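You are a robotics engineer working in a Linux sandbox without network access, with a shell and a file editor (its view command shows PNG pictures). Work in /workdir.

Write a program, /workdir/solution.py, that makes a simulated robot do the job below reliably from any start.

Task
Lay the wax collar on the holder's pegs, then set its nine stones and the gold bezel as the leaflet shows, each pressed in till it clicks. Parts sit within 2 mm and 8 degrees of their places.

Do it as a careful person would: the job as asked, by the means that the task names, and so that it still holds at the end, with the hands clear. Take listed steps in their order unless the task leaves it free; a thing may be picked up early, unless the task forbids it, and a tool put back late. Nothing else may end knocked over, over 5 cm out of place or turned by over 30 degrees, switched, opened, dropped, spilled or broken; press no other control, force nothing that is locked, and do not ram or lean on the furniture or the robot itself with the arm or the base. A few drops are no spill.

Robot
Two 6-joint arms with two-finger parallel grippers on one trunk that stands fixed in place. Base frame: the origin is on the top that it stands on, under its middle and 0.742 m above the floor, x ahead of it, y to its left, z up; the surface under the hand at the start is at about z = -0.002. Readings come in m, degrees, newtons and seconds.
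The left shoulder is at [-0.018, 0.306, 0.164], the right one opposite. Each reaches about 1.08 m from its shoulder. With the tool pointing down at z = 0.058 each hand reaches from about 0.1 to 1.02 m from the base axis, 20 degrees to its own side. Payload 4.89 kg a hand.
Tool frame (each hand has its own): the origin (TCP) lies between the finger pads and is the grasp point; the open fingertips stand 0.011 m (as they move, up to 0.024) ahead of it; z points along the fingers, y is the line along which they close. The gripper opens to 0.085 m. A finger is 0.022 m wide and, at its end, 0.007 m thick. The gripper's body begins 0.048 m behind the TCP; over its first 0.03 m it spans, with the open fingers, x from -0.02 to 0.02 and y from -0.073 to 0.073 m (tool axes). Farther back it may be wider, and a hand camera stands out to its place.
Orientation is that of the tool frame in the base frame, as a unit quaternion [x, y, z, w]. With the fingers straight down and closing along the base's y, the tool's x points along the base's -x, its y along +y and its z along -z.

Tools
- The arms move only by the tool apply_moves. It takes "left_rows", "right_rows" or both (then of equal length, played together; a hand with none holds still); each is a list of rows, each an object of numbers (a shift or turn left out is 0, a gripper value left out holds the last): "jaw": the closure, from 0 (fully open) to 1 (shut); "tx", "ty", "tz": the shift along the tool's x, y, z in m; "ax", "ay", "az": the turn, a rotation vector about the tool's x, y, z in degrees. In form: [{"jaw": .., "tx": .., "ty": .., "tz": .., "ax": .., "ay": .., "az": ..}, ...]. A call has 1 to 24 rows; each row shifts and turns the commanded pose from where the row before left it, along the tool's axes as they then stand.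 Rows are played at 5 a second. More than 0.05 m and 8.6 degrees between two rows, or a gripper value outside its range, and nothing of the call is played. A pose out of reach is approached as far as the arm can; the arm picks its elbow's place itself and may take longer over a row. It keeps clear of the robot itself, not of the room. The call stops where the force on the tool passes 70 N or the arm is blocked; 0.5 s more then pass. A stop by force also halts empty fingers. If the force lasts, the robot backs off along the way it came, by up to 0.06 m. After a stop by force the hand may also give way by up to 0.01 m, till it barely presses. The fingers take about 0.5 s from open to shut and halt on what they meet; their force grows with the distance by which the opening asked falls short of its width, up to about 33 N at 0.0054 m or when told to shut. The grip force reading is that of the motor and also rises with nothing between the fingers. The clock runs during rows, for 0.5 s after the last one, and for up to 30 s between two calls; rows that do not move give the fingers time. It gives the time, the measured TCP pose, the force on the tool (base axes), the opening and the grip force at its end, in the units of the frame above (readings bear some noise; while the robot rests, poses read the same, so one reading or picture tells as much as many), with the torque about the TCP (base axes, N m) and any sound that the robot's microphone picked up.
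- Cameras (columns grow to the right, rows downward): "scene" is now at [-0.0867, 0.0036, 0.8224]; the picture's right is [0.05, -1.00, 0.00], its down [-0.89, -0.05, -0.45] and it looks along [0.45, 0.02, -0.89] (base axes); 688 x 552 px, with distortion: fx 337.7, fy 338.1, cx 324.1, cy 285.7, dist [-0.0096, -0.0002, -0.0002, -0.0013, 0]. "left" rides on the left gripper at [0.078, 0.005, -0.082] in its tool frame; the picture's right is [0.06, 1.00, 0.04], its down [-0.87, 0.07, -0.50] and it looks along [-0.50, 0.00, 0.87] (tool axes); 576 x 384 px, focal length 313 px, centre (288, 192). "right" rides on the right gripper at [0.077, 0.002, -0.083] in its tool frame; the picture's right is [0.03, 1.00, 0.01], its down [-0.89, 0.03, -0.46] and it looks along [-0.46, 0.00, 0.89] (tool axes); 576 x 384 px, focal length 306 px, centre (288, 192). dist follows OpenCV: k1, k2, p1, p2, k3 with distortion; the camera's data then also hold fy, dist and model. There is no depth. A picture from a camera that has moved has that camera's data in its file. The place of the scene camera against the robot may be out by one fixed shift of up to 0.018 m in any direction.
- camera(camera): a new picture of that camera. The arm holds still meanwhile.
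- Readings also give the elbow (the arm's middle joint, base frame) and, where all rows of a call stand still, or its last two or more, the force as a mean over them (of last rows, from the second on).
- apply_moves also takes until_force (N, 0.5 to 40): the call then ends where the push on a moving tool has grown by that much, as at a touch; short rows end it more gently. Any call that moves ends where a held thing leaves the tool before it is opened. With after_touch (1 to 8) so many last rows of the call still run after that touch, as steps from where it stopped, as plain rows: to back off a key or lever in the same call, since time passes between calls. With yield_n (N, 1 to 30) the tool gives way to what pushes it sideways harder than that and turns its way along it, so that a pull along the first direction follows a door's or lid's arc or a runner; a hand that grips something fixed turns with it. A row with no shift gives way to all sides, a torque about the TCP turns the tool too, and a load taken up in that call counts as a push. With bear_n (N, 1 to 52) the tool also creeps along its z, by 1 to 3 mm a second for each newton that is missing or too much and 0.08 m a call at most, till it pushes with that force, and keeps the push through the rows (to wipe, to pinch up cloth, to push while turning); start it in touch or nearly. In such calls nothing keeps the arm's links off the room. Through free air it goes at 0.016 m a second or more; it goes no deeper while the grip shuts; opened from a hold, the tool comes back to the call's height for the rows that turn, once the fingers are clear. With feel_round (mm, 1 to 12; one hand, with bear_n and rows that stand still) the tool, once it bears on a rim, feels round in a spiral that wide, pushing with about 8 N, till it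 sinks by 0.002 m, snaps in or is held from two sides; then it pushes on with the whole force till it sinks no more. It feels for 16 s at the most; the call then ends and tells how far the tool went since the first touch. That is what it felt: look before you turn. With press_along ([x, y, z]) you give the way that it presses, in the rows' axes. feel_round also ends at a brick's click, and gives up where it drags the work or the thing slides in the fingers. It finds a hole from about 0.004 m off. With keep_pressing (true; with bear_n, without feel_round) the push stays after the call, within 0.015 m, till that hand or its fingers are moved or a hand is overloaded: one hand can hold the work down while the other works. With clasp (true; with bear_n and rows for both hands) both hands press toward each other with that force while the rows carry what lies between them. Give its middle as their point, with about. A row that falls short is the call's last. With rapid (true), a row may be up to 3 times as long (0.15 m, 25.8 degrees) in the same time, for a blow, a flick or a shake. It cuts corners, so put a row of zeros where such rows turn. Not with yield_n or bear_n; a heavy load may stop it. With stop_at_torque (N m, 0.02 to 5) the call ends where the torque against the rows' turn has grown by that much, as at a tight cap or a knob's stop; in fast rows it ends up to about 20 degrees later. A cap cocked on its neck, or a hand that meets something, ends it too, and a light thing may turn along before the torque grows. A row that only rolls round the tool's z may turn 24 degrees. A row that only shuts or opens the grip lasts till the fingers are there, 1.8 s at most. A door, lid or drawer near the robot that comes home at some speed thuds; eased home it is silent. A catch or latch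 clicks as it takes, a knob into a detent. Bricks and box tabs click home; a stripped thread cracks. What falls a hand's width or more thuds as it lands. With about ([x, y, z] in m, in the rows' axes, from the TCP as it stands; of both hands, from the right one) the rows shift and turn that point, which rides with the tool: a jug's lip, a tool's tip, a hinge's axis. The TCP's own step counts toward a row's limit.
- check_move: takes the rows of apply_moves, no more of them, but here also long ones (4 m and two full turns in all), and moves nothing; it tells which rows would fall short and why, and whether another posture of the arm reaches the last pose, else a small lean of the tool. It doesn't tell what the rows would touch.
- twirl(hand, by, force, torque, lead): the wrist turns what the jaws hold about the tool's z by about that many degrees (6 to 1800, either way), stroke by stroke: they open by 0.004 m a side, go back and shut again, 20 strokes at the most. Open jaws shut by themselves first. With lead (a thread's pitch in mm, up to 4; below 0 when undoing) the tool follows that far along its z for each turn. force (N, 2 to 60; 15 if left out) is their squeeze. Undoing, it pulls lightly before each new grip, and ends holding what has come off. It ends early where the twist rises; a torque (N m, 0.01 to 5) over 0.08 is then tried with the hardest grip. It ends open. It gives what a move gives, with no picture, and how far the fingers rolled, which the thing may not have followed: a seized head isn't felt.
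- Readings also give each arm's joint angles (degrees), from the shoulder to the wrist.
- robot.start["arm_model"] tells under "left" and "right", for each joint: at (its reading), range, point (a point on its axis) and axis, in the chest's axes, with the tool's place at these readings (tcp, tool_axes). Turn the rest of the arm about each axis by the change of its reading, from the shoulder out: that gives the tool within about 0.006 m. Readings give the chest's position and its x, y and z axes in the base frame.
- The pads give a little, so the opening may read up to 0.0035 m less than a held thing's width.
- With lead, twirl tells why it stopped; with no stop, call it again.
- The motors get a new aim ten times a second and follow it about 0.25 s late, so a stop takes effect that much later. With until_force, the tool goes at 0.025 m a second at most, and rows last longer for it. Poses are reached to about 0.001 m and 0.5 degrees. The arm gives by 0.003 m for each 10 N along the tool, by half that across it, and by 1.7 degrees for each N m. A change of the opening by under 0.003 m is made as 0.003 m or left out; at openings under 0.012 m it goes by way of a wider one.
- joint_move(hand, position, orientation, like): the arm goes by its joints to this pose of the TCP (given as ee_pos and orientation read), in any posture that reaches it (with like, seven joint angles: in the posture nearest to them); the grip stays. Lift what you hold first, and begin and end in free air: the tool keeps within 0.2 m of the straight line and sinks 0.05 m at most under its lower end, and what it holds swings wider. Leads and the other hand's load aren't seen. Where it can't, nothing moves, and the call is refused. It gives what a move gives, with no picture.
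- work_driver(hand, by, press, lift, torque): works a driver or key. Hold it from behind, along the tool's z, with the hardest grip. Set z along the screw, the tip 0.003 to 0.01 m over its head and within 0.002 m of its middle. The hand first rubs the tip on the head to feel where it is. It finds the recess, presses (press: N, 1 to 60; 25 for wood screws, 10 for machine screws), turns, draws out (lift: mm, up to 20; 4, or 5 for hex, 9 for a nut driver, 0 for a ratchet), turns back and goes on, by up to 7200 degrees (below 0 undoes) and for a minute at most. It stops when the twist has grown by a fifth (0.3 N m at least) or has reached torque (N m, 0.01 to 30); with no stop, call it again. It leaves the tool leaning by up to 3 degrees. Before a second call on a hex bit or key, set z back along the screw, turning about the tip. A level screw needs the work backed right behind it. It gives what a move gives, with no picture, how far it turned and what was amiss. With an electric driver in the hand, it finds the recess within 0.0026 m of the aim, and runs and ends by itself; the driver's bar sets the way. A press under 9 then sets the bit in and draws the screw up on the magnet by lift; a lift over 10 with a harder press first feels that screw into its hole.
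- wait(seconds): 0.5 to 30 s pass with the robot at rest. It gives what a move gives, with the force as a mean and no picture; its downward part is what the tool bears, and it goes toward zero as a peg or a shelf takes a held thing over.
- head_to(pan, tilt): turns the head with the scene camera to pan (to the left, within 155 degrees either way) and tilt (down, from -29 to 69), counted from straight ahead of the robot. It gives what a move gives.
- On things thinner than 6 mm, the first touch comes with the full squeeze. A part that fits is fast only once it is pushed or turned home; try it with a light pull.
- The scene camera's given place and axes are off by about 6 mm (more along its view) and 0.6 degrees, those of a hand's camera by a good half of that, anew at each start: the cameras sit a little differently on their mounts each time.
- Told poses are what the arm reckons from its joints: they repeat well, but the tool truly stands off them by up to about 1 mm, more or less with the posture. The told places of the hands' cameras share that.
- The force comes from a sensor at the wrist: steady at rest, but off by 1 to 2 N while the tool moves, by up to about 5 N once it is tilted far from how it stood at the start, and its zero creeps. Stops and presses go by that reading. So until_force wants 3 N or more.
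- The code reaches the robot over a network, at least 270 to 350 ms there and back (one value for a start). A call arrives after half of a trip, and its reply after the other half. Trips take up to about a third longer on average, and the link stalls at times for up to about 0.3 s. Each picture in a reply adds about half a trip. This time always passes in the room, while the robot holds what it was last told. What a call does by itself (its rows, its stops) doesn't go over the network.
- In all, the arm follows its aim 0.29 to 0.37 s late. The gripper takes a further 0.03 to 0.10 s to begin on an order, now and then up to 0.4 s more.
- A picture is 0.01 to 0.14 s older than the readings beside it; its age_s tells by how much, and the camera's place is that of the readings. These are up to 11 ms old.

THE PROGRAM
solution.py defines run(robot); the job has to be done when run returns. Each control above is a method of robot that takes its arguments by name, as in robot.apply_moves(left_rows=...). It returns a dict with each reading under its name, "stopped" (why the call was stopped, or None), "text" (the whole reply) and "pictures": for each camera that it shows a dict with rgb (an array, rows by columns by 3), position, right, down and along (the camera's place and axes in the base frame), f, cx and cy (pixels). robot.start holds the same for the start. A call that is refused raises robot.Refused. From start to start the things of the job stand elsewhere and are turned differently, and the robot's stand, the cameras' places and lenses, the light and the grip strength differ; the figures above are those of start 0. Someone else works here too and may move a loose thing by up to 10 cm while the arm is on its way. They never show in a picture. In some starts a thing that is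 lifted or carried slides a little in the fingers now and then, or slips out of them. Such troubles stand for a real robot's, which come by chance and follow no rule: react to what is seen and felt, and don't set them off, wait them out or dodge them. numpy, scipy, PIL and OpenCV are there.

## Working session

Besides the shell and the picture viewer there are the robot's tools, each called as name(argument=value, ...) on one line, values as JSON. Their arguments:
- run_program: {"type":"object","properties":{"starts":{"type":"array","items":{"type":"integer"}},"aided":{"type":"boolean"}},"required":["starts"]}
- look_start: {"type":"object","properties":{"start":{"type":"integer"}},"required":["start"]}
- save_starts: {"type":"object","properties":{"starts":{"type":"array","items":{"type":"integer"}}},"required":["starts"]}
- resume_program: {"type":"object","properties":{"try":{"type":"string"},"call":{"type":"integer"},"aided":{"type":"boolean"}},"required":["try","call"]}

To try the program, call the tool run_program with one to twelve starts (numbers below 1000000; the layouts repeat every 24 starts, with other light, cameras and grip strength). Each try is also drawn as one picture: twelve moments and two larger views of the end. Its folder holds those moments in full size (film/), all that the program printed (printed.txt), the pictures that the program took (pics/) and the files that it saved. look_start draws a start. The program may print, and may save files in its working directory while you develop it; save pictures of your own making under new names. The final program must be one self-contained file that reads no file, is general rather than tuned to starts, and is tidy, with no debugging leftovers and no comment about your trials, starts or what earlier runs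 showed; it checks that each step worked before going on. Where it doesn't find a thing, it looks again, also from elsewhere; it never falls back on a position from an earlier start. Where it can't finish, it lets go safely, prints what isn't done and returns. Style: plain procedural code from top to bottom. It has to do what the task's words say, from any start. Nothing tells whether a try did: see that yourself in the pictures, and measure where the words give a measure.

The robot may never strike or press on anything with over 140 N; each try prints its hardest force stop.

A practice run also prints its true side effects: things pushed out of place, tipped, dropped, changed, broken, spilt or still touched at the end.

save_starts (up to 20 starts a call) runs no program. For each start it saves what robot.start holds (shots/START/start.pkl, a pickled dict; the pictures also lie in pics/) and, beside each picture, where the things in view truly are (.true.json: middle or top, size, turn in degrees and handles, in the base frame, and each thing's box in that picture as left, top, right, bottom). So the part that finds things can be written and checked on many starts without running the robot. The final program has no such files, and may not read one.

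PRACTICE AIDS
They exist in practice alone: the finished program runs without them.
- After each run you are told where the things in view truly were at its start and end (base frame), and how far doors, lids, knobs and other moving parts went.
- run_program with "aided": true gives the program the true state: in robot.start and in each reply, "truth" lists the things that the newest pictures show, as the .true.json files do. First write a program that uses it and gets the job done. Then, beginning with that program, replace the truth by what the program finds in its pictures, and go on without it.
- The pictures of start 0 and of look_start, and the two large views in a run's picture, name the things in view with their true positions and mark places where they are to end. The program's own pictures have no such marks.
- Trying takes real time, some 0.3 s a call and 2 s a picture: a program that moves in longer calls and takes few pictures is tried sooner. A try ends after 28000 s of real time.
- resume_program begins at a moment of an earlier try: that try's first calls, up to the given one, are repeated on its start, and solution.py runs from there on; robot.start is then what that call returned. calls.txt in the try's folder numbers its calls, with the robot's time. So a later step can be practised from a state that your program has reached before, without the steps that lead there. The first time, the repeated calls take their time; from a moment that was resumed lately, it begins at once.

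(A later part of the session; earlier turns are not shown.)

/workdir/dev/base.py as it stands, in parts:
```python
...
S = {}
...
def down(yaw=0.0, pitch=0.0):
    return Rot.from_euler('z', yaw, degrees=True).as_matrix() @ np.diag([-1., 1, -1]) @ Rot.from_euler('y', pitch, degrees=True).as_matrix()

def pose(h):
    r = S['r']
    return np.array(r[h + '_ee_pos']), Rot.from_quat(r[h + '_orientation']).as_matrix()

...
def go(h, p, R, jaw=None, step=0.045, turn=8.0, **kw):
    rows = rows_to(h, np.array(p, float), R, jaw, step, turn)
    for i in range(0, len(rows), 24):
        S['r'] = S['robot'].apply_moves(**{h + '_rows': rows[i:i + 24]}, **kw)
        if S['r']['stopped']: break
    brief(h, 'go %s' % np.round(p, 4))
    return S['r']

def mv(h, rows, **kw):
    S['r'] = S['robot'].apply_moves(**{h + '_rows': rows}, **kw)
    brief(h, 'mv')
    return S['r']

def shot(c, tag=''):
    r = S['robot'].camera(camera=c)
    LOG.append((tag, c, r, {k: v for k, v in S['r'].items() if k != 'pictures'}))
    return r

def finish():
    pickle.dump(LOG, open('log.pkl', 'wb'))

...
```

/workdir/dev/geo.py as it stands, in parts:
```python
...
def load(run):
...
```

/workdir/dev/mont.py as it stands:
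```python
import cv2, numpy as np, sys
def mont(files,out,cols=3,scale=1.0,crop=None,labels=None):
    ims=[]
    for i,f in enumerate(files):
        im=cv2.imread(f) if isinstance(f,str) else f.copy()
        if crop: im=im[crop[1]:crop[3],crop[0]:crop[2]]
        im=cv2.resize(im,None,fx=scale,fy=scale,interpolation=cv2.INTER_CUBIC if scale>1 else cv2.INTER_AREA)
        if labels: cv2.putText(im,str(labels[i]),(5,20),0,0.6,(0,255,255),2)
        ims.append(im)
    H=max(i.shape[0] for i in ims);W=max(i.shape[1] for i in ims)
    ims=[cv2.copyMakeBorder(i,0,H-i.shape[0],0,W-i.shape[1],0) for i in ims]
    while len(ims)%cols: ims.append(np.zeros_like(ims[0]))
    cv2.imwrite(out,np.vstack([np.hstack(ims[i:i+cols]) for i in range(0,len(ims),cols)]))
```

```bash
cd /workdir && cat dev/ba7.py; ls dev view; cat shots/0/*scene*.true.json | head -c 3500; ls shots/0 runs/004_start0/pics | head -80
```

```text
from ba5 import *
o4=pickle.load(open('ba4.pkl','rb'))
rows={}
for run in o:
    V=[fixview(v,o[run][18:24]) for v in load(run) if v['tag']=='collar']
    sh=np.r_[88.5,18.3,-11.7,2.0,3.9,81.05,6.8]
    a=np.radians(np.linspace(-70,70,60))
    for k,v in enumerate(V):
        x=o4[run][15:19].copy()
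        v['mask']=finger_mask(v);v['f1'],F=metric(v,world(88.5*np.c_[np.sin(a),-np.cos(a),0*a],x),.15)
        for reach in(5,3,2,2):
            ok,fa,e,n=measure(v,collar2(sh),x,reach,[v['f1']],1.5);xy,nr,zt,zb,_=collar2(sh)
            res=lambda x:((proj(v,world(np.c_[xy,np.where(fa,zb,zt)],x))-e)*n).sum(1)[ok]
            x=least_squares(res,x,loss='soft_l1',f_scale=.3).x
        rows.setdefault(k,[np.round(v['q']).astype(int)[[0,1,3,4,5,6]]]).append(np.r_[x,np.median(abs(res(x)))].round(2))
for r in rows.values(): print(*r)
dev:
ba.pkl
ba.py
ba2.py
ba3.pkl
ba3.py
ba4.pkl
ba4.py
ba5.py
ba6.py
ba7.py
base.py
geo.py
mont.py
stack0.0015.npy
stack0.npy

view:
a.png
b.png
l0.png
sc0.png
sc1.png
sc2.png
sc3.png
runs/004_start0/pics:
000_left.json
000_left.png
000_right.json
000_right.png
000_scene.json
000_scene.png
002_left.json
002_left.png
004_left.json
004_left.png
007_left.json
007_left.png
009_left.json
009_left.png
011_left.json
011_left.png
014_left.json
014_left.png
016_left.json
016_left.png
019_left.json
019_left.png
021_left.json
021_left.png
024_left.json
024_left.png
026_left.json
026_left.png
028_left.json
028_left.png
030_scene.json
030_scene.png
032_right.json
032_right.png
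034_right.json
034_right.png
037_right.json
037_right.png
040_right.json
040_right.png
042_right.json
042_right.png
046_right.json
046_right.png
048_right.json
048_right.png
052_right.json
052_right.png
054_right.json
054_right.png
057_right.json
057_right.png
059_right.json
059_right.png
061_right.json
061_right.png
064_right.json
064_right.png

shots/0:
pics
start.pklcat: 'shots/0/*scene*.true.json': No such file or directory
```

View /workdir/start0/pics/000_scene.png

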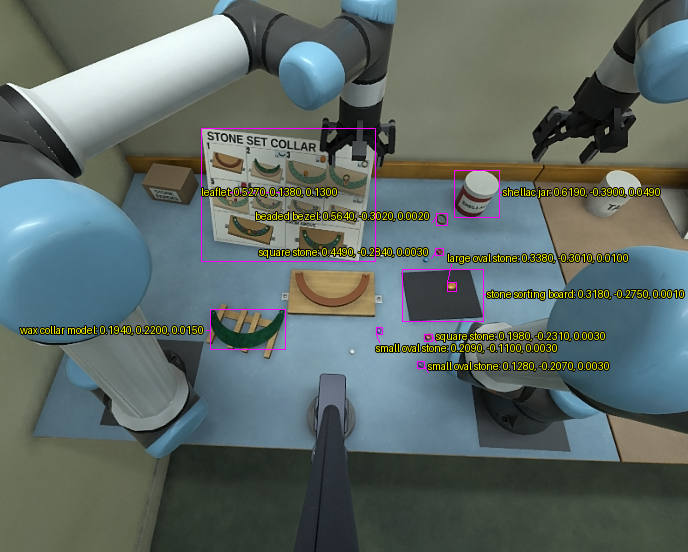

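```bash
cd /workdir/dev && python -c "
from geo import *
V=load('004_start0')
print([(i,v['tag'],v['h']) for i,v in enumerate(V)])
mont([v['rgb'][...,::-1] for v in V[:12] if v['h']!='scene'][:9],'../view/a.png',3,1.0,labels=[v['tag'] for v in V[:9]])
"; cat ../shots/0/pics/*scene*.true.json | python -c "
import sys,json
for t in json.load(sys.stdin): print(t)" | head -30
```

```text
[(0, '', 'left'), (1, '', 'left'), (2, '', 'left'), (3, '', 'left'), (4, '', 'left'), (5, '', 'left'), (6, '', 'left'), (7, '', 'left'), (8, '', 'left'), (9, '', 'left'), (10, '', 'left'), (11, '', 'left'), (12, '', 'scene'), (13, '', 'right'), (14, '', 'right'), (15, '', 'right'), (16, '', 'right'), (17, '', 'right'), (18, '', 'right'), (19, '', 'right'), (20, '', 'right'), (21, '', 'right'), (22, '', 'right'), (23, '', 'right'), (24, '', 'right'), (25, '', 'right')]
time_s
things
```

View /workdir/view/a.png

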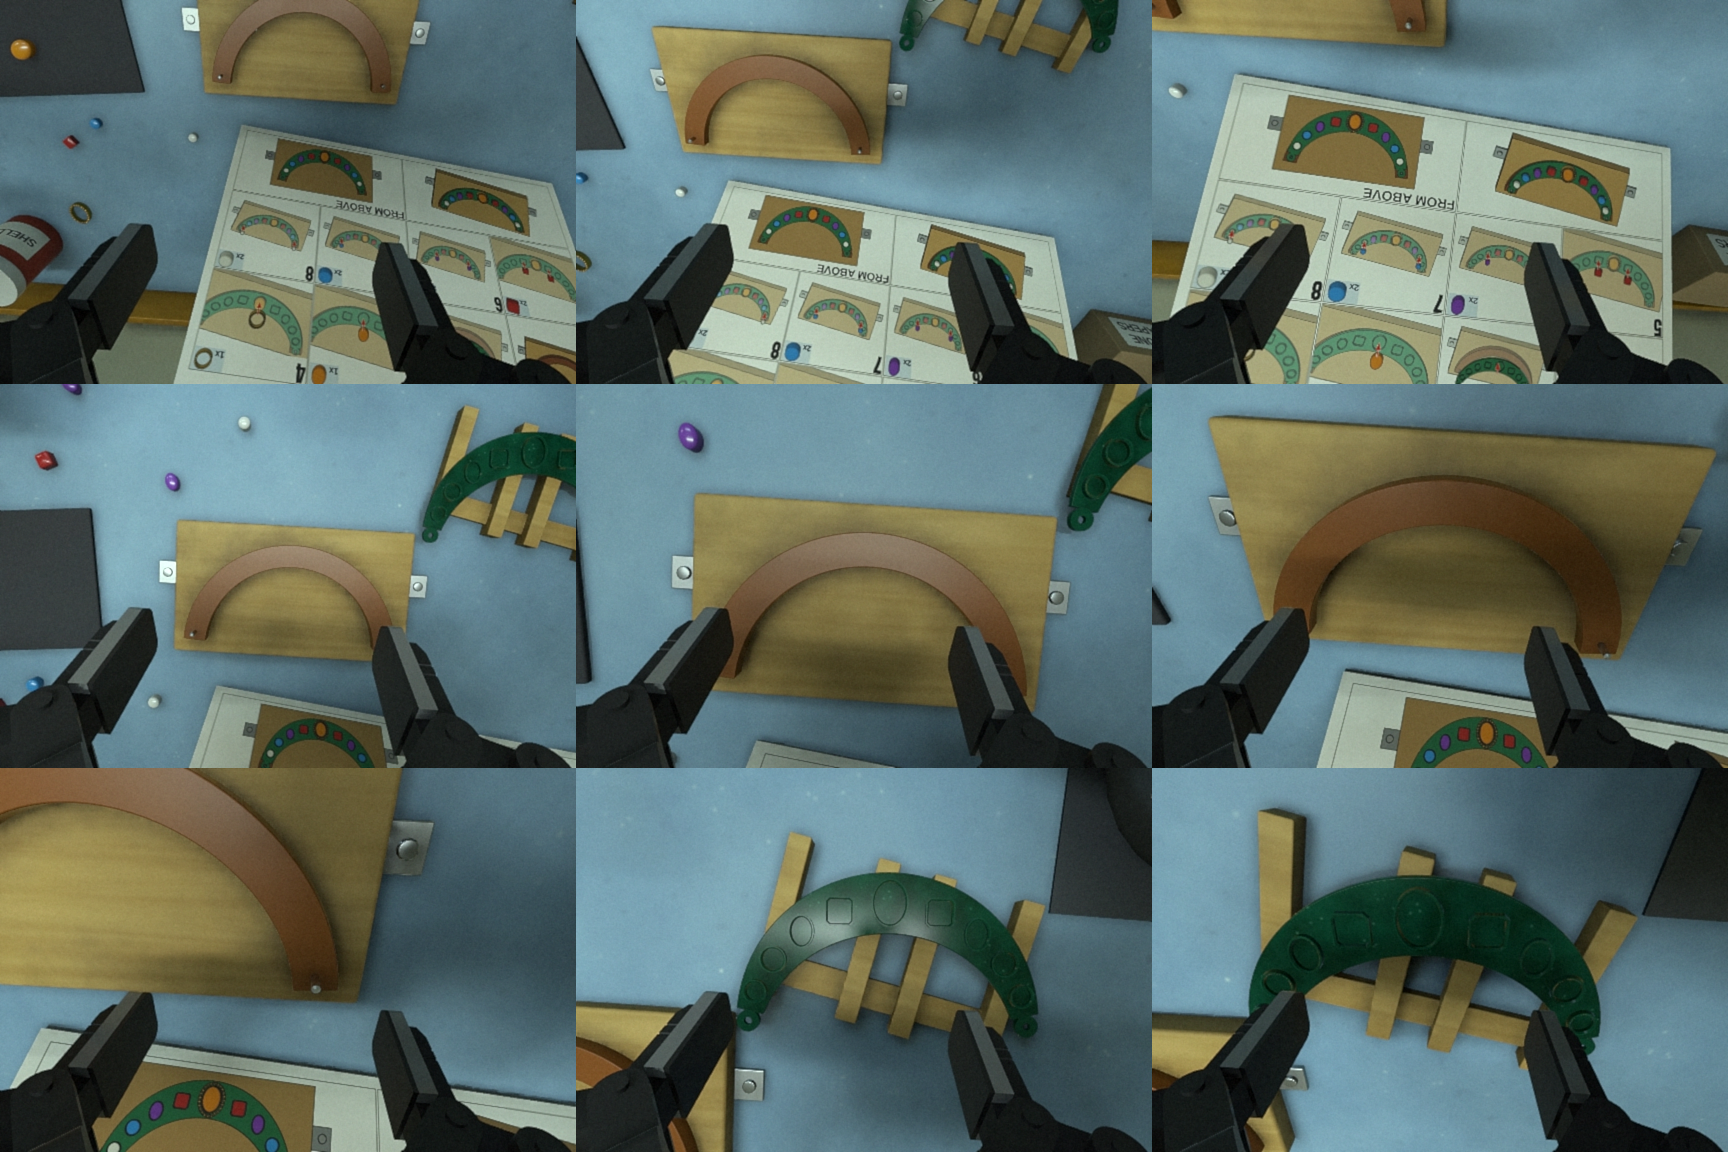

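```bash
cd /workdir/dev && python -c "
import pickle,numpy as np
L=pickle.load(open('../runs/006_start0/log.pkl','rb'))
T={}
for tag,c,r,st in L:
    for t in r.get('truth',[]):
        T[str(t.get('name'))+str(t.get('middle',t.get('top')))]=t
for t in T.values(): print(t)
x=pickle.load(open('ba3.pkl','rb'))
for k,v in x.items(): print(k,v.round(2))
"; cat ba5.py ba4.py | head -120
```

```text
{'name': 'wax collar model', 'centre': [0.194, 0.22, 0.015], 'size': [0.189, 0.1, 0.007], 'yaw': -87.0, 'tilt': 0, 'foot_top_z': [0.012, 0.018]}
{'name': 'large oval stone', 'centre': [0.338, -0.301, 0.01], 'size': [0.018, 0.025, 0.012], 'yaw': 32.0, 'tilt': 0, 'foot_top_z': [0.004, 0.016]}
{'name': 'square stone', 'centre': [0.449, -0.284, 0.003], 'size': [0.014, 0.014, 0.01], 'yaw': -54.0, 'tilt': 0, 'foot_top_z': [-0.002, 0.009]}
{'name': 'small oval stone', 'centre': [0.128, -0.207, 0.003], 'size': [0.012, 0.016, 0.01], 'yaw': -35.0, 'tilt': 0, 'foot_top_z': [-0.002, 0.009]}
{'name': 'round stone', 'centre': [0.421, -0.243, 0.003], 'size': [0.013, 0.013, 0.01], 'yaw': -153.0, 'tilt': 0, 'foot_top_z': [-0.002, 0.009]}
{'name': 'small round stone', 'centre': [0.429, -0.12, 0.003], 'size': [0.011, 0.011, 0.01], 'yaw': -3.0, 'tilt': 0, 'foot_top_z': [-0.002, 0.009]}
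{'name': 'beaded bezel', 'centre': [0.564, -0.302, 0.002], 'size': [0.028, 0.035, 0.007], 'yaw': 96.0, 'tilt': 0, 'foot_top_z': [-0.002, 0.006]}
{'name': 'leaflet', 'centre': [0.527, 0.138, 0.13], 'size': [0.416, 0.191, 0.263], 'yaw': -97.0, 'tilt': 0, 'foot_top_z': [-0.002, 0.261]}
{'name': 'shellac jar', 'centre': [0.619, -0.39, 0.049], 'size': [0.089, 0.089, 0.101], 'yaw': -99.0, 'tilt': 0, 'foot_top_z': [-0.002, 0.099]}
{'name': 'stone sorting board', 'centre': [0.318, -0.275, 0.001], 'size': [0.187, 0.139, 0.006], 'yaw': -84.0, 'tilt': 0, 'foot_top_z': [-0.002, 0.004]}
{'name': 'model rest', 'centre': [0.191, 0.224, 0.005], 'size': [0.163, 0.104, 0.014], 'yaw': -101.0, 'tilt': 0, 'foot_top_z': [-0.002, 0.012]}
{'name': 'stone paper carton', 'centre': [0.636, 0.517, 0.033], 'size': [0.124, 0.086, 0.07], 'yaw': -98.0, 'tilt': 0, 'foot_top_z': [-0.002, 0.068]}
005_start0 [ 7.8260e+01  9.8310e+01  8.6030e+01  1.0420e+01  1.1139e+02 -1.1595e+02
  9.3700e+00  1.7190e+01  3.5971e+02  1.2710e+01  2.5710e+01 -8.9270e+01
  2.6400e+00 -2.4900e+00  2.3000e-01 -3.3000e-01  7.0000e-02 -1.2000e-01
  1.3700e+00 -4.4000e-01 -6.4700e+00 -3.6000e-01  2.0000e-02  1.0000e-02
  3.1300e+00 -1.3000e-01 -2.9000e-01  2.6000e-01 -1.9000e-01]
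005_start24 [ 7.8430e+01  9.8520e+01  8.5980e+01  1.0190e+01  1.1165e+02 -1.1630e+02
  9.3800e+00  1.7470e+01  3.5931e+02  1.2670e+01  2.5800e+01 -8.9120e+01
  1.2600e+00 -2.4700e+00  1.3000e+00 -1.3000e-01  3.1000e-01  2.0000e-01
  3.1200e+00 -3.2400e+00 -9.0200e+00  1.5000e-01  5.0000e-02  3.7000e-01
  3.5200e+00  7.8000e-01 -1.0000e-02  2.7000e-01 -1.1000e-01]
005_start48 [ 7.8500e+01  9.8550e+01  8.6100e+01  1.1060e+01  1.1171e+02 -1.1626e+02
  9.5000e+00  1.5620e+01  3.5849e+02  1.2510e+01  2.5550e+01 -8.9420e+01
 -1.2600e+00  1.5200e+00 -2.2800e+00  3.0000e-02 -1.4000e-01  1.6000e-01
  2.6000e-01  2.1200e+00 -1.0000e-01 -3.9000e-01 -1.0000e-02  1.4000e-01
  2.1500e+00  6.7000e-01 -3.0000e-02  9.0000e-02 -1.0000e-02]
from ba4 import *
def metric(v,P,lam):
    im=v['rgb'].astype(np.float32);u=proj(v,P);ok=(u[:,0]>2)&(u[:,0]<574)&(u[:,1]>2)&(u[:,1]<382);u=u[ok]
    u=u[v['mask'][u[:,1].astype(int),u[:,0].astype(int)]==0]
    c=sample(im,u[None])[0];c/=np.linalg.norm(c,axis=1)[:,None]
    sat=c.max(1)-c.min(1);F=np.median(c[sat>=np.median(sat)],0);F/=np.linalg.norm(F)
    return (im@(np.eye(3)-(1-lam)*np.outer(F,F))).astype(np.float32),F
def collar2(p):
    R,w0,w1,w2,th,ae,re=p
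    return collar(np.r_[R+w0,w1,w2,0,R-w0,-w1,-w2,0,75,th,R,ae,re,0,0])
if __name__=='__main__':
 o4=pickle.load(open('ba4.pkl','rb'))
 for lam in(0,.25):
  for run in o:
    V=[fixview(v,o[run][18:24]) for v in load(run) if v['tag']=='collar']
    x=np.r_[88.5,18.3,-10.6,1.5,4.5,81.2,6.8,o4[run][15:19]]
    a=np.radians(np.linspace(-70,70,60))
    for v in V:
        v['mask']=finger_mask(v);v['f1'],F=metric(v,world(88.5*np.c_[np.sin(a),-np.cos(a),0*a],x[7:11]),lam)
    x=np.r_[x,np.zeros(4*len(V))]
    for it,reach in enumerate((4,3,2,2)):
        M=[measure(v,collar2(x[:7]),x[7:11]+x[11+4*i:15+4*i],reach,[v['f1']],1.5) for i,v in enumerate(V)]
        def res(x,split=False):
            xy,nr,zt,zb,_=collar2(x[:7]);r=[]
            for i,(v,(ok,fa,e,n)) in enumerate(zip(V,M)):
                u=proj(v,world(np.c_[xy,np.where(fa,zb,zt)],x[7:11]+x[11+4*i:15+4*i]))
                r.append(((u-e)*n).sum(1)[ok])
            return np.concatenate(r+[x[11:]/np.tile([.15,.15,.15,.05],len(V))*2])
        x=least_squares(res,x,loss='soft_l1',f_scale=.3,max_nfev=8).x
    print(lam,run,x[:11].round(2),np.median(abs(res(x))).round(3),F.round(2))
from ba3 import *
o=pickle.load(open('ba3.pkl','rb'))
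def collar(sh):
    an=np.radians(sh[8]);th,Re,ae,re,rh,ze=sh[9:15]
    t=np.linspace(-.985,.985,70)
    def cur(c,t):
        r=c[0]+c[1]*t**2+c[2]*t**4+c[3]*t**6
        return np.c_[r*np.sin(t*an),-r*np.cos(t*an)]
    parts=[]
    for c,sg in((sh[:4],1),(sh[4:8],-1)):
        p=cur(c,t);d=cur(c,t+1e-4)-p;d/=np.linalg.norm(d,axis=1)[:,None];parts.append((p,sg*np.c_[d[:,1],-d[:,0]]))
    n0=140
    for sg in(1,-1):
        c=Re*np.array([sg*np.sin(np.radians(ae)),-np.cos(np.radians(ae))]);a=np.radians(np.linspace(-115,115,14)+sg*10);e=np.c_[np.sin(a),np.cos(a)]
        parts.append((c+re*e,e))
    xy,nr=[np.vstack([p[k] for p in parts]) for k in(0,1)]
    zt=np.zeros(len(xy));zt[n0:]=ze
    return xy,nr,zt,np.full(len(xy),-th),np.zeros(len(xy))
if __name__=='__main__':
 res_all={};stack=[]
 for run in o:
    V=[fixview(v,o[run][18:24]) for v in load(run) if v['tag']=='collar']
    for v in V:
        v['mask']=finger_mask(v);im=v['rgb'].astype(np.float32)
        v['f0']=(im[...,1]-im[...,0])/(im.sum(2)+20)*200-(im[...,2])/(im.sum(2)+20)*100;v['f1']=im
    x=np.r_[106,-11,0,0,71,9,0,0,73,4.5,88.4,80,7,2.4,0, 252,223,13,-87]
    for it,reach in enumerate((14,10,6,4,3,2,2)):
        M=[measure(v,collar(x[:15]),x[15:19],reach,[v['f0'] if it<4 else v['f1']],1.5) for v in V]
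        def res(x,split=False):
            xy,nr,zt,zb,_=collar(x[:15]);r=[]
            for i,(v,(ok,fa,e,n)) in enumerate(zip(V,M)):
                u=proj(v,world(np.c_[xy,np.where(fa,zb,zt)],x[15:19]+(x[19+4*i:23+4*i] if len(x)>19 else 0)))
                r.append(((u-e)*n).sum(1)[ok])
            return np.concatenate(r+[[(x[0]+x[4])/2-x[10],(x[:8].sum())/2-x[10],x[8]-73],x[19:]/np.tile([.15,.15,.15,.05],len(x[19:])//4)*.5])
        if it==6: x=np.r_[x,np.zeros(4*len(V))]
        x=least_squares(res,x,loss='soft_l1',f_scale=.3,max_nfev=15).x
    print(run,x[:19].round(2),np.median(abs(res(x))).round(3))
    res_all[run]=x
    for i,v in enumerate(V):
        p=x[15:19]+x[19+4*i:23+4*i];c=world(np.array([0,-55,0]),p)
        v2=dict(v,rgb=np.dstack([v['rgb'][...,1],255*(1-v['mask']),v['mask']]).astype(np.uint8))
        stack.append((v2,c,p[3]))
 pickle.dump(res_all,open('ba4.pkl','wb'))
 ims=[]
 for dz in(0,0.0015):
    A=0;W=0
    for v,c,yaw in stack:
        im=rect(v,c[2]+dz,c[0],c[1],0.2,0.11,0.000125,yaw).astype(np.float32)
        g=np.log(cv2.GaussianBlur(im[...,2],(0,0),1.5)+10);w=cv2.erode((im[...,1]>250).astype(np.float32),np.ones((15,15)))
        g=np.hypot(cv2.Sobel(g,-1,1,0),cv2.Sobel(g,-1,0,1));A=A+g*w;W=W+w
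    A=A/np.maximum(W,1)
    ims.append(grid(cv2.cvtColor(np.clip(A*700,0,255).astype(np.uint8),cv2.COLOR_GRAY2BGR),0.000125));np.save(f'stack{dz}.npy',A)
 mont(ims,'../view/a.png',1)
```

```bash
cd /workdir/dev && python -c "
import pickle,numpy as np
np.set_printoptions(suppress=True,linewidth=200)
x=pickle.load(open('ba4.pkl','rb'))
for k,v in x.items(): print(k,v[:19].round(2))
for s in range(0,32,3):
    st=pickle.load(open(f'../shots/{s}/start.pkl','rb'))
    m=st['arm_model']
    if s==0: print(m)
    print(s,st['chest position'],st['left_ee_pos'],st['right_ee_pos'],st['left_joint angles'],st['right_joint angles'])
"; python ba7.py | head -5
```

```text
005_start0 [    107.33     -10.62       1.44      -0.08      70.9       10.76      -1.97       0.34      73.         4.49      89.11      81.14       6.7  -202204.62       0.5      251.9      224.05      13.95
     -86.43]
005_start24 [  107.24   -10.34     2.51    -0.87    69.88    13.52    -5.51     1.46    73.       1.75    88.61    81.18     6.85 -3607.29     2.25   250.95   223.4     13.16   -86.5 ]
005_start48 [  107.02   -10.74     1.91    -0.11    69.84    10.58     1.19    -2.23    73.01     2.27    88.47    81.       6.89 13798.86     1.41   250.06   223.39    14.14   -86.67]
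{'left': {'at': [34.62, 14.4, 0.0, 81.77, 96.19, 90.0, 34.63], 'range': [[-170.0, 170.0], [-95.0, 112.0], [0.0, 0.0], [2.0, 164.0], [-66.0, 273.0], [-170.0, 170.0], [-175.0, 175.0]], 'point': [[0.06, 0.42, 0.0], [-0.0184, 0.3064, 0.0], [-0.0184, 0.3064, 0.0], [0.143, 0.3542, 0.4117], [0.4637, 0.1328, 0.3696], [0.3916, 0.0283, 0.3696], [0.4739, -0.0285, 0.2696]], 'axis': [[0.0, 0.0, -1.0], [0.5681, 0.823, 0.0], [0.0, 0.0, 0.0], [0.5681, 0.823, 0.0], [-0.5681, -0.823, 0.0], [0.823, -0.5681, 0.0004], [-0.0004, 0.0002, 1.0]], 'slides': [False, False, False, False, False, False, False], 'tcp': [0.474, -0.0286, 0.1276], 'tool_axes': [[-1.0, -0.0002, -0.0004], [-0.0002, 1.0, -0.0002], [0.0004, -0.0002, -1.0]]}, 'right': {'at': [-20.12, -15.21, 0.0, 104.83, 89.71, 89.97, -20.04], 'range': [[-170.0, 170.0], [-95.0, 112.0], [0.0, 0.0], [2.0, 164.0], [-66.0, 273.0], [-170.0, 170.0], [-175.0, 175.0]], 'point': [[0.06, -0.42, 0.0], [0.1075, -0.2904, 0.0], [0.1075, -0.2904, 0.0], [-0.0423, -0.3751, 0.4102], [0.3258, -0.5099, 0.4127], [0.3695, -0.3907, 0.4127], [0.4635, -0.4251, 0.3128]], 'axis': [[0.0, 0.0, 1.0], [0.344, 0.939, 0.0], [0.0, 0.0, 0.0], [0.344, 0.939, 0.0], [-0.344, -0.939, 0.0], [-0.939, 0.344, -0.0014], [0.0015, 0.0001, -1.0]], 'slides': [False, False, False, False, False, False, False], 'tcp': [0.4637, -0.4251, 0.1708], 'tool_axes': [[-1.0, 0.0014, -0.0015], [0.0014, 1.0, 0.0001], [0.0015, 0.0001, -1.0]]}}
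0 [0.0001, 0.0001, 0.1641] [0.474, -0.0285, 0.2914] [0.4639, -0.425, 0.3346] [34.6, 14.4, 0.0, 81.8, 96.2, 90.0, 34.6] [-20.1, -15.2, 0.0, 104.8, 89.7, 90.0, -20.0]
3 [0.0001, -0.0001, 0.1638] [0.4644, 0.0988, 0.2646] [0.578, -0.4765, 0.2605] [23.4, 2.0, 0.0, 100.1, 102.2, 90.0, 23.4] [-21.1, 2.8, 0.0, 99.8, 102.7, 90.0, -21.1]
6 [-0.0, 0.0001, 0.1641] [0.4746, 0.0071, 0.2583] [0.5447, -0.3918, 0.3142] [31.6, 11.7, 0.0, 90.1, 101.7, 90.0, 31.6] [-12.7, -3.3, 0.0, 97.9, 94.7, 89.9, -12.7]
9 [-0.0001, -0.0001, 0.164] [0.5537, 0.0911, 0.3183] [0.514, -0.3506, 0.3124] [20.6, 11.7, 0.0, 81.2, 92.9, 90.0, 20.6] [-8.3, -7.0, 0.0, 101.6, 94.6, 90.0, -8.2]
12 [0.0002, -0.0001, 0.1639] [0.6398, 0.0984, 0.2915] [0.5272, -0.4372, 0.3105] [17.4, 21.9, 0.0, 71.7, 93.6, 90.0, 17.4] [-18.8, -5.8, 0.0, 100.8, 95.1, 90.0, -18.8]
15 [-0.0001, -0.0001, 0.1641] [0.4666, -0.0856, 0.2792] [0.5398, -0.5901, 0.3015] [39.3, 19.9, 0.0, 76.3, 96.3, 90.0, 39.3] [-34.8, 0.3, 0.0, 96.4, 96.6, 90.0, -34.8]
18 [0.0001, 0.0001, 0.1642] [0.5535, 0.0917, 0.3196] [0.5733, -0.359, 0.2744] [20.6, 11.6, 0.0, 81.1, 92.7, 90.0, 20.6] [-8.3, 1.9, 0.0, 98.7, 100.5, 90.0, -8.2]
21 [-0.0, 0.0001, 0.1638] [0.5374, 0.1647, 0.3394] [0.5054, -0.2429, 0.2923] [13.8, 4.3, 0.0, 86.7, 91.1, 90.0, 13.9] [5.5, -3.7, 0.0, 101.6, 97.9, 90.0, 5.4]
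24 [0.0, 0.0001, 0.1641] [0.4748, -0.0145, 0.2903] [0.451, -0.4857, 0.3045] [33.5, 13.1, 0.0, 83.6, 96.7, 90.0, 33.5] [-29.3, -16.1, 0.0, 109.9, 93.7, 90.0, -29.3]
27 [0.0001, 0.0001, 0.1641] [0.5551, 0.0825, 0.3466] [0.5057, -0.4082, 0.2762] [21.3, 12.5, 0.0, 76.1, 88.6, 90.0, 21.3] [-15.9, -8.3, 0.0, 108.1, 99.8, 90.0, -15.9]
30 [0.0001, -0.0001, 0.164] [0.5581, 0.0579, 0.3258] [0.4918, -0.4538, 0.2723] [23.5, 14.9, 0.0, 76.2, 91.0, 90.0, 23.4] [-22.5, -10.1, 0.0, 110.1, 100.0, 90.0, -22.5]
[ 55  36  83 103  70  52] [251.77 224.04  15.12 -86.41   0.13] [251.08 223.49  15.25 -86.46   0.13] [250.35 223.52  15.5  -86.57   0.13]
[ 56  34  85 107  74  55] [251.62 223.98  15.26 -86.41   0.13] [251.36 223.77  15.59 -86.48   0.11] [250.31 223.51  15.65 -86.62   0.21]
[ 56  34  85 107  74  55] [251.67 223.98  15.21 -86.41   0.12] [251.39 223.77  15.52 -86.46   0.11] [250.25 223.51  15.64 -86.59   0.22]
[ 58  33  84 108  76  49] [251.64 223.97  15.07 -86.38   0.17] [251.09 223.62  15.37 -86.48   0.12] [250.13 223.38  15.45 -86.67   0.23]
[ 58  33  84 108  76  49] [251.56 224.06  15.07 -86.38   0.17] [251.15 223.71  15.46 -86.51   0.12] [250.14 223.3   15.52 -86.66   0.25]
```

```bash
cd /workdir && cat > dev/e1.py <<'EOF'

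def W(pose,P):
    return (Rot.from_euler('z',pose[3],degrees=True).apply(P)+pose[:3])*1e-3
COL=np.array([251.7,224.0,15.4,-86.4]);HOL=np.array([359.7,12.7,25.7,-89.27])
def J(op): return 1-op/0.0853
def run(robot):
    S['robot']=robot;S['r']=robot.start
    h='right'
    go('left',[0.50,-0.06,0.62],down(0,0))
    go(h,[0.3,-0.2,0.12],down(60,0))
    g=W(COL,[0,-88.5,0]);R=down(COL[3]+180,0)
    go(h,[0.25,0.1,0.12],R,jaw=J(0.052))
    go(h,g+[0,0,0.08],R)
    go(h,g+[0,0,0.04],R);shot(h,'pre')
    go(h,g+[0,0,0.03],R);shot(h,'pre')
    go(h,g+[0,0,0.0195],R,step=0.003,until_force=4);shot(h,'at')
    print(S['r']['text'])
    mv(h,[dict(jaw=J(0.030))]);shot(h,'shut')
    print(S['r']['text'])
    go(h,g+[0,0,0.07],R,step=0.01);shot(h,'lift')
    g=W(HOL,[0,-88.5,4]);R=down(HOL[3]+180,0)
    go(h,g+[0,0,0.06],R,step=0.02)
    go(h,g+[0,0,0.045],R,step=0.02);shot(h,'over');shot('scene','over')
    finish()
EOF
cat dev/base.py dev/e1.py > solution.py
```

```text
(no output)
```

run_program(starts=[0], aided=true)

```text
start 0: the program ran to its end; ended at 30 s after 20 calls; force stops 0; side effects: none; picture: runs/008_start0/film.png
truly, at the start (base frame, m): wax collar model middle [0.194, 0.22, 0.015], turned -87.0 degrees; large oval stone middle [0.338, -0.301, 0.01], turned 32.0 degrees; square stone middle [0.198, -0.231, 0.003], turned -154.0 degrees; square stone middle [0.449, -0.284, 0.003], turned -54.0 degrees; small oval stone middle [0.209, -0.11, 0.003], turned 107.0 degrees; small oval stone middle [0.128, -0.207, 0.003], turned -35.0 degrees; round stone middle [0.421, -0.243, 0.003], turned -153.0 degrees; small round stone middle [0.429, -0.12, 0.003], turned -3.0 degrees; beaded bezel middle [0.564, -0.302, 0.002], turned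 96.0 degrees; leaflet middle [0.527, 0.138, 0.13], turned -97.0 degrees; shellac jar middle [0.619, -0.39, 0.049], turned -99.0 degrees; stone sorting board middle [0.318, -0.275, 0.001], turned -84.0 degrees
truly, at the end (base frame, m): wax collar model middle [0.194, 0.22, 0.015], turned -87.0 degrees; large oval stone middle [0.338, -0.301, 0.01], turned 32.0 degrees; square stone middle [0.198, -0.231, 0.003], turned -154.0 degrees; square stone middle [0.449, -0.284, 0.003], turned -54.0 degrees; small oval stone middle [0.209, -0.11, 0.003], turned 107.0 degrees; small oval stone middle [0.128, -0.207, 0.003], turned -35.0 degrees; round stone middle [0.178, -0.296, 0.003], turned 28.0 degrees; round stone middle [0.421, -0.243, 0.003], turned -153.0 degrees; small round stone middle [0.152, -0.044, 0.003], turned 163.0 degrees; small round stone middle [0.429, -0.12, 0.003], turned -3.0 degrees; beaded bezel middle [0.564, -0.302, 0.002], turned 96.0 degrees; model rest middle [0.191, 0.224, 0.005], turned -101.0 degrees; leaflet middle [0.527, 0.138, 0.13], turned -97.0 degrees; stone sorting board middle [0.318, -0.275, 0.001], turned -84.0 degrees
clock: 22.0
left_ee_pos: [0.4942, -0.0522, 0.5474]
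left_orientation: [0.0, 1.0, -0.002, 0.002]
left_ft_force: [-0.1, 0.3, 0.2]
left_wrist_torque: [-0.06, -0.02, -0.01]
left_opening: 0.0853
left_gripper_force: 0.0
left_joint angles: [35.4, 39.5, 0.0, 1.2, 41.0, 90.0, 35.4]
left_elbow: [0.277, 0.2582, 0.4919]
right_ee_pos: [0.2512, 0.0887, 0.121]
right_orientation: [0.721, -0.693, -0.003, -0.001]
right_ft_force: [0.3, -0.2, -0.1]
right_wrist_torque: [0.03, 0.04, 0.01]
right_opening: 0.0519
right_gripper_force: 0.1
right_joint angles: [54.9, 13.3, 0.0, 109.9, 123.3, 89.7, -37.3]
right_elbow: [0.1109, -0.3359, 0.578]
right joints allow a turn about the tool's z of: [210.0, -130.0]
chest position: [0.0001, 0.0001, 0.1641]
chest axes: [[1.0, 0.0, 0.0], [0.0, 1.0, 0.0], [0.0, 0.0, 1.0]]
head pan, tilt: [2.9, 63.4]
mv t 23.8 [0.2512, 0.0887, 0.121] [0.721, -0.693, -0.003, -0.001] F [0.3, -0.3, -0.1] T [0.03, 0.05, 0.02] open 0.03 0.0 q [54.9, 13.3, 0.0, 109.9, 123.3, 89.7, -37.3] None None []
clock: 23.8
left_ee_pos: [0.4942, -0.0522, 0.5474]
left_orientation: [0.0, 1.0, -0.002, 0.002]
left_ft_force: [-0.1, 0.2, 0.4]
left_mean force: [0.04, 0.12, 0.38]
left_wrist_torque: [-0.05, -0.03, -0.01]
left_opening: 0.0853
left_gripper_force: 0.1
left_joint angles: [35.4, 39.5, 0.0, 1.2, 41.0, 90.0, 35.4]
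left_elbow: [0.277, 0.2582, 0.4919]
right_ee_pos: [0.2512, 0.0887, 0.121]
right_orientation: [0.721, -0.693, -0.003, -0.001]
right_ft_force: [0.3, -0.3, -0.1]
right_mean force: [0.44, -0.31, -0.22]
right_wrist_torque: [0.03, 0.05, 0.02]
right_opening: 0.03
right_gripper_force: 0.0
right_joint angles: [54.9, 13.3, 0.0, 109.9, 123.3, 89.7, -37.3]
right_elbow: [0.1109, -0.3359, 0.578]
right joints allow a turn about the tool's z of: [210.0, -130.0]
chest position: [0.0001, 0.0001, 0.1641]
chest axes: [[1.0, 0.0, 0.0], [0.0, 1.0, 0.0], [0.0, 0.0, 1.0]]
head pan, tilt: [2.9, 63.4]
go [0.1634 0.2184 0.0854] t 25.4 [0.2512, 0.0887, 0.121] [0.721, -0.693, -0.003, -0.001] F [0.5, -0.2, -0.1] T [0.02, 0.06, 0.01] open 0.03 0.1 q [54.9, 13.3, 0.0, 109.9, 123.3, 89.7, -37.3] None None []
go [0.2712 0.0116 0.0897] t 27.9 [0.2711, 0.0113, 0.0899] [0.713, -0.701, -0.001, -0.001] F [0.1, -0.5, -0.2] T [0.07, 0.03, 0.0] open 0.03 0.0 q [47.7, 8.2, 0.0, 122.0, 130.4, 89.9, -43.3] None None []
go [0.2712 0.0116 0.0747] t 29.0 [0.2712, 0.0116, 0.0747] [0.71, -0.704, 0.003, 0.002] F [0.3, 0.2, 0.3] T [-0.03, 0.05, 0.01] open 0.03 0.1 q [47.9, 10.1, 0.0, 122.5, 132.4, 90.3, -42.5] None None []
```

```bash
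cd /workdir && sed -i "s/\[0.50,-0.06,0.62\]/[0.33,0.05,0.52]/; /print(S\['r'\]\['text'\])/d" dev/e1.py && cat dev/base.py dev/e1.py > solution.py
```

```text
(no output)
```

run_program(starts=[0], aided=true)

```text
start 0: the program ran to its end; ended at 25 s after 18 calls; force stops 0; side effects: collar model is still touched; picture: runs/009_start0/film.png
truly, at the start (base frame, m): wax collar model middle [0.194, 0.22, 0.015], turned -87.0 degrees; large oval stone middle [0.338, -0.301, 0.01], turned 32.0 degrees; square stone middle [0.198, -0.231, 0.003], turned -154.0 degrees; square stone middle [0.449, -0.284, 0.003], turned -54.0 degrees; small oval stone middle [0.209, -0.11, 0.003], turned 107.0 degrees; small oval stone middle [0.128, -0.207, 0.003], turned -35.0 degrees; round stone middle [0.421, -0.243, 0.003], turned -153.0 degrees; small round stone middle [0.429, -0.12, 0.003], turned -3.0 degrees; beaded bezel middle [0.564, -0.302, 0.002], turned 96.0 degrees; leaflet middle [0.527, 0.138, 0.13], turned -97.0 degrees; shellac jar middle [0.619, -0.39, 0.049], turned -99.0 degrees; stone sorting board middle [0.318, -0.275, 0.001], turned -84.0 degrees
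truly, at the end (base frame, m): wax collar model middle [0.301, 0.011, 0.054], turned -90.0 degrees; large oval stone middle [0.338, -0.301, 0.01], turned 32.0 degrees; square stone middle [0.198, -0.231, 0.003], turned -154.0 degrees; square stone middle [0.449, -0.284, 0.003], turned -54.0 degrees; small oval stone middle [0.209, -0.11, 0.003], turned 107.0 degrees; small oval stone middle [0.128, -0.207, 0.003], turned -35.0 degrees; round stone middle [0.178, -0.296, 0.003], turned 28.0 degrees; round stone middle [0.421, -0.243, 0.003], turned -153.0 degrees; small round stone middle [0.152, -0.044, 0.003], turned 163.0 degrees; small round stone middle [0.429, -0.12, 0.003], turned -3.0 degrees; beaded bezel middle [0.564, -0.302, 0.002], turned 96.0 degrees; model rest middle [0.191, 0.224, 0.005], turned -101.0 degrees; leaflet middle [0.527, 0.138, 0.13], turned -97.0 degrees; stone sorting board middle [0.318, -0.275, 0.001], turned -84.0 degrees
go [0.33 0.05 0.52] t 2.2 [0.3295, 0.0503, 0.5202] [0.0, 1.0, -0.001, 0.002] F [0.3, 0.3, 0.0] T [-0.06, 0.04, -0.02] open 0.0853 0.1 q [36.9, -2.0, 0.0, 65.8, 64.0, 90.0, 37.0] None None []
go [ 0.3  -0.2   0.12] t 4.8 [0.2988, -0.2003, 0.1205] [-0.502, 0.865, -0.001, 0.001] F [0.4, -0.8, 0.8] T [0.12, 0.04, 0.01] open 0.0853 0.0 q [18.3, -19.2, 0.0, 140.4, 121.2, 90.1, -41.8] None None []
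go [0.25 0.1  0.12] t 7.3 [0.2517, 0.1004, 0.1201] [0.727, -0.687, 0.002, 0.001] F [0.4, -0.1, 0.0] T [0.02, 0.06, 0.0] open 0.0519 0.0 q [55.9, 14.9, 0.0, 107.9, 122.7, 90.2, -37.5] None None []
go [0.1634 0.2184 0.0954] t 9.1 [0.1629, 0.2183, 0.0967] [0.73, -0.683, -0.003, 0.001] F [0.4, -0.5, 0.7] T [0.07, 0.05, 0.0] open 0.0519 0.0 q [68.7, 27.5, 0.0, 93.6, 121.1, 89.7, -25.0] None None []
go [0.1634 0.2184 0.0554] t 10.2 [0.1641, 0.2181, 0.0553] [0.727, -0.686, -0.001, -0.002] F [0.3, -0.4, 0.1] T [0.06, 0.05, 0.02] open 0.0519 0.0 q [68.8, 30.6, 0.0, 95.9, 126.9, 90.0, -24.5] None None []
go [0.1634 0.2184 0.0454] t 11.9 [0.163, 0.2189, 0.0452] [0.73, -0.683, 0.003, 0.0] F [0.6, -0.3, 0.7] T [0.04, 0.09, 0.01] open 0.0519 0.1 q [69.0, 31.6, 0.0, 95.9, 127.4, 90.2, -24.8] None None []
go [0.1634 0.2184 0.0349] t 14.1 [0.1638, 0.2189, 0.035] [0.73, -0.683, -0.004, 0.001] F [0.5, -0.4, 0.3] T [0.04, 0.09, 0.01] open 0.0519 0.1 q [68.6, 32.3, 0.0, 96.6, 129.1, 89.5, -25.2] None None []
mv t 16.5 [0.1639, 0.219, 0.0355] [0.73, -0.683, -0.004, 0.001] F [0.9, -0.2, 0.8] T [0.06, 0.15, 0.02] open 0.036 28.0 q [68.6, 32.3, 0.0, 96.6, 129.0, 89.5, -25.2] None None []
go [0.1634 0.2184 0.0854] t 19.0 [0.1632, 0.2179, 0.0852] [0.727, -0.686, 0.001, 0.0] F [0.3, -0.5, -0.7] T [0.06, 0.06, -0.02] open 0.036 27.8 q [68.9, 28.4, 0.0, 94.1, 122.4, 90.2, -24.4] None None []
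go [0.2712 0.0116 0.0897] t 22.8 [0.2713, 0.0115, 0.0896] [0.713, -0.701, 0.001, -0.003] F [0.1, -0.1, -0.5] T [0.01, 0.02, 0.0] open 0.036 27.7 q [47.8, 8.3, 0.0, 122.0, 130.6, 90.1, -43.1] None None []
go [0.2712 0.0116 0.0747] t 23.9 [0.2711, 0.012, 0.0748] [0.71, -0.705, -0.002, 0.002] F [-0.2, -0.2, 0.1] T [0.02, -0.02, 0.0] open 0.036 27.4 q [47.6, 10.0, 0.0, 122.6, 132.4, 89.8, -42.8] None None []
```

```bash
cd /workdir/dev && python -c "
from geo import *
V=load('009_start0')
mont([v['rgb'][...,::-1] for v in V],'../view/a.png',3,1.0,labels=[v['tag'] for v in V])
"; cat ../runs/009_start0/calls.txt | cut -c1-150
```

```text
1 2.2 s apply_moves
2 4.8 s apply_moves
3 7.3 s apply_moves
4 9.1 s apply_moves
5 10.2 s apply_moves
6 10.5 s camera
7 11.9 s apply_moves
8 12.2 s camera
9 14.1 s apply_moves
10 14.4 s camera
11 16.5 s apply_moves
12 16.8 s camera
13 19.0 s apply_moves
14 19.3 s camera
15 22.8 s apply_moves
16 23.9 s apply_moves
17 24.2 s camera
18 24.7 s camera
```

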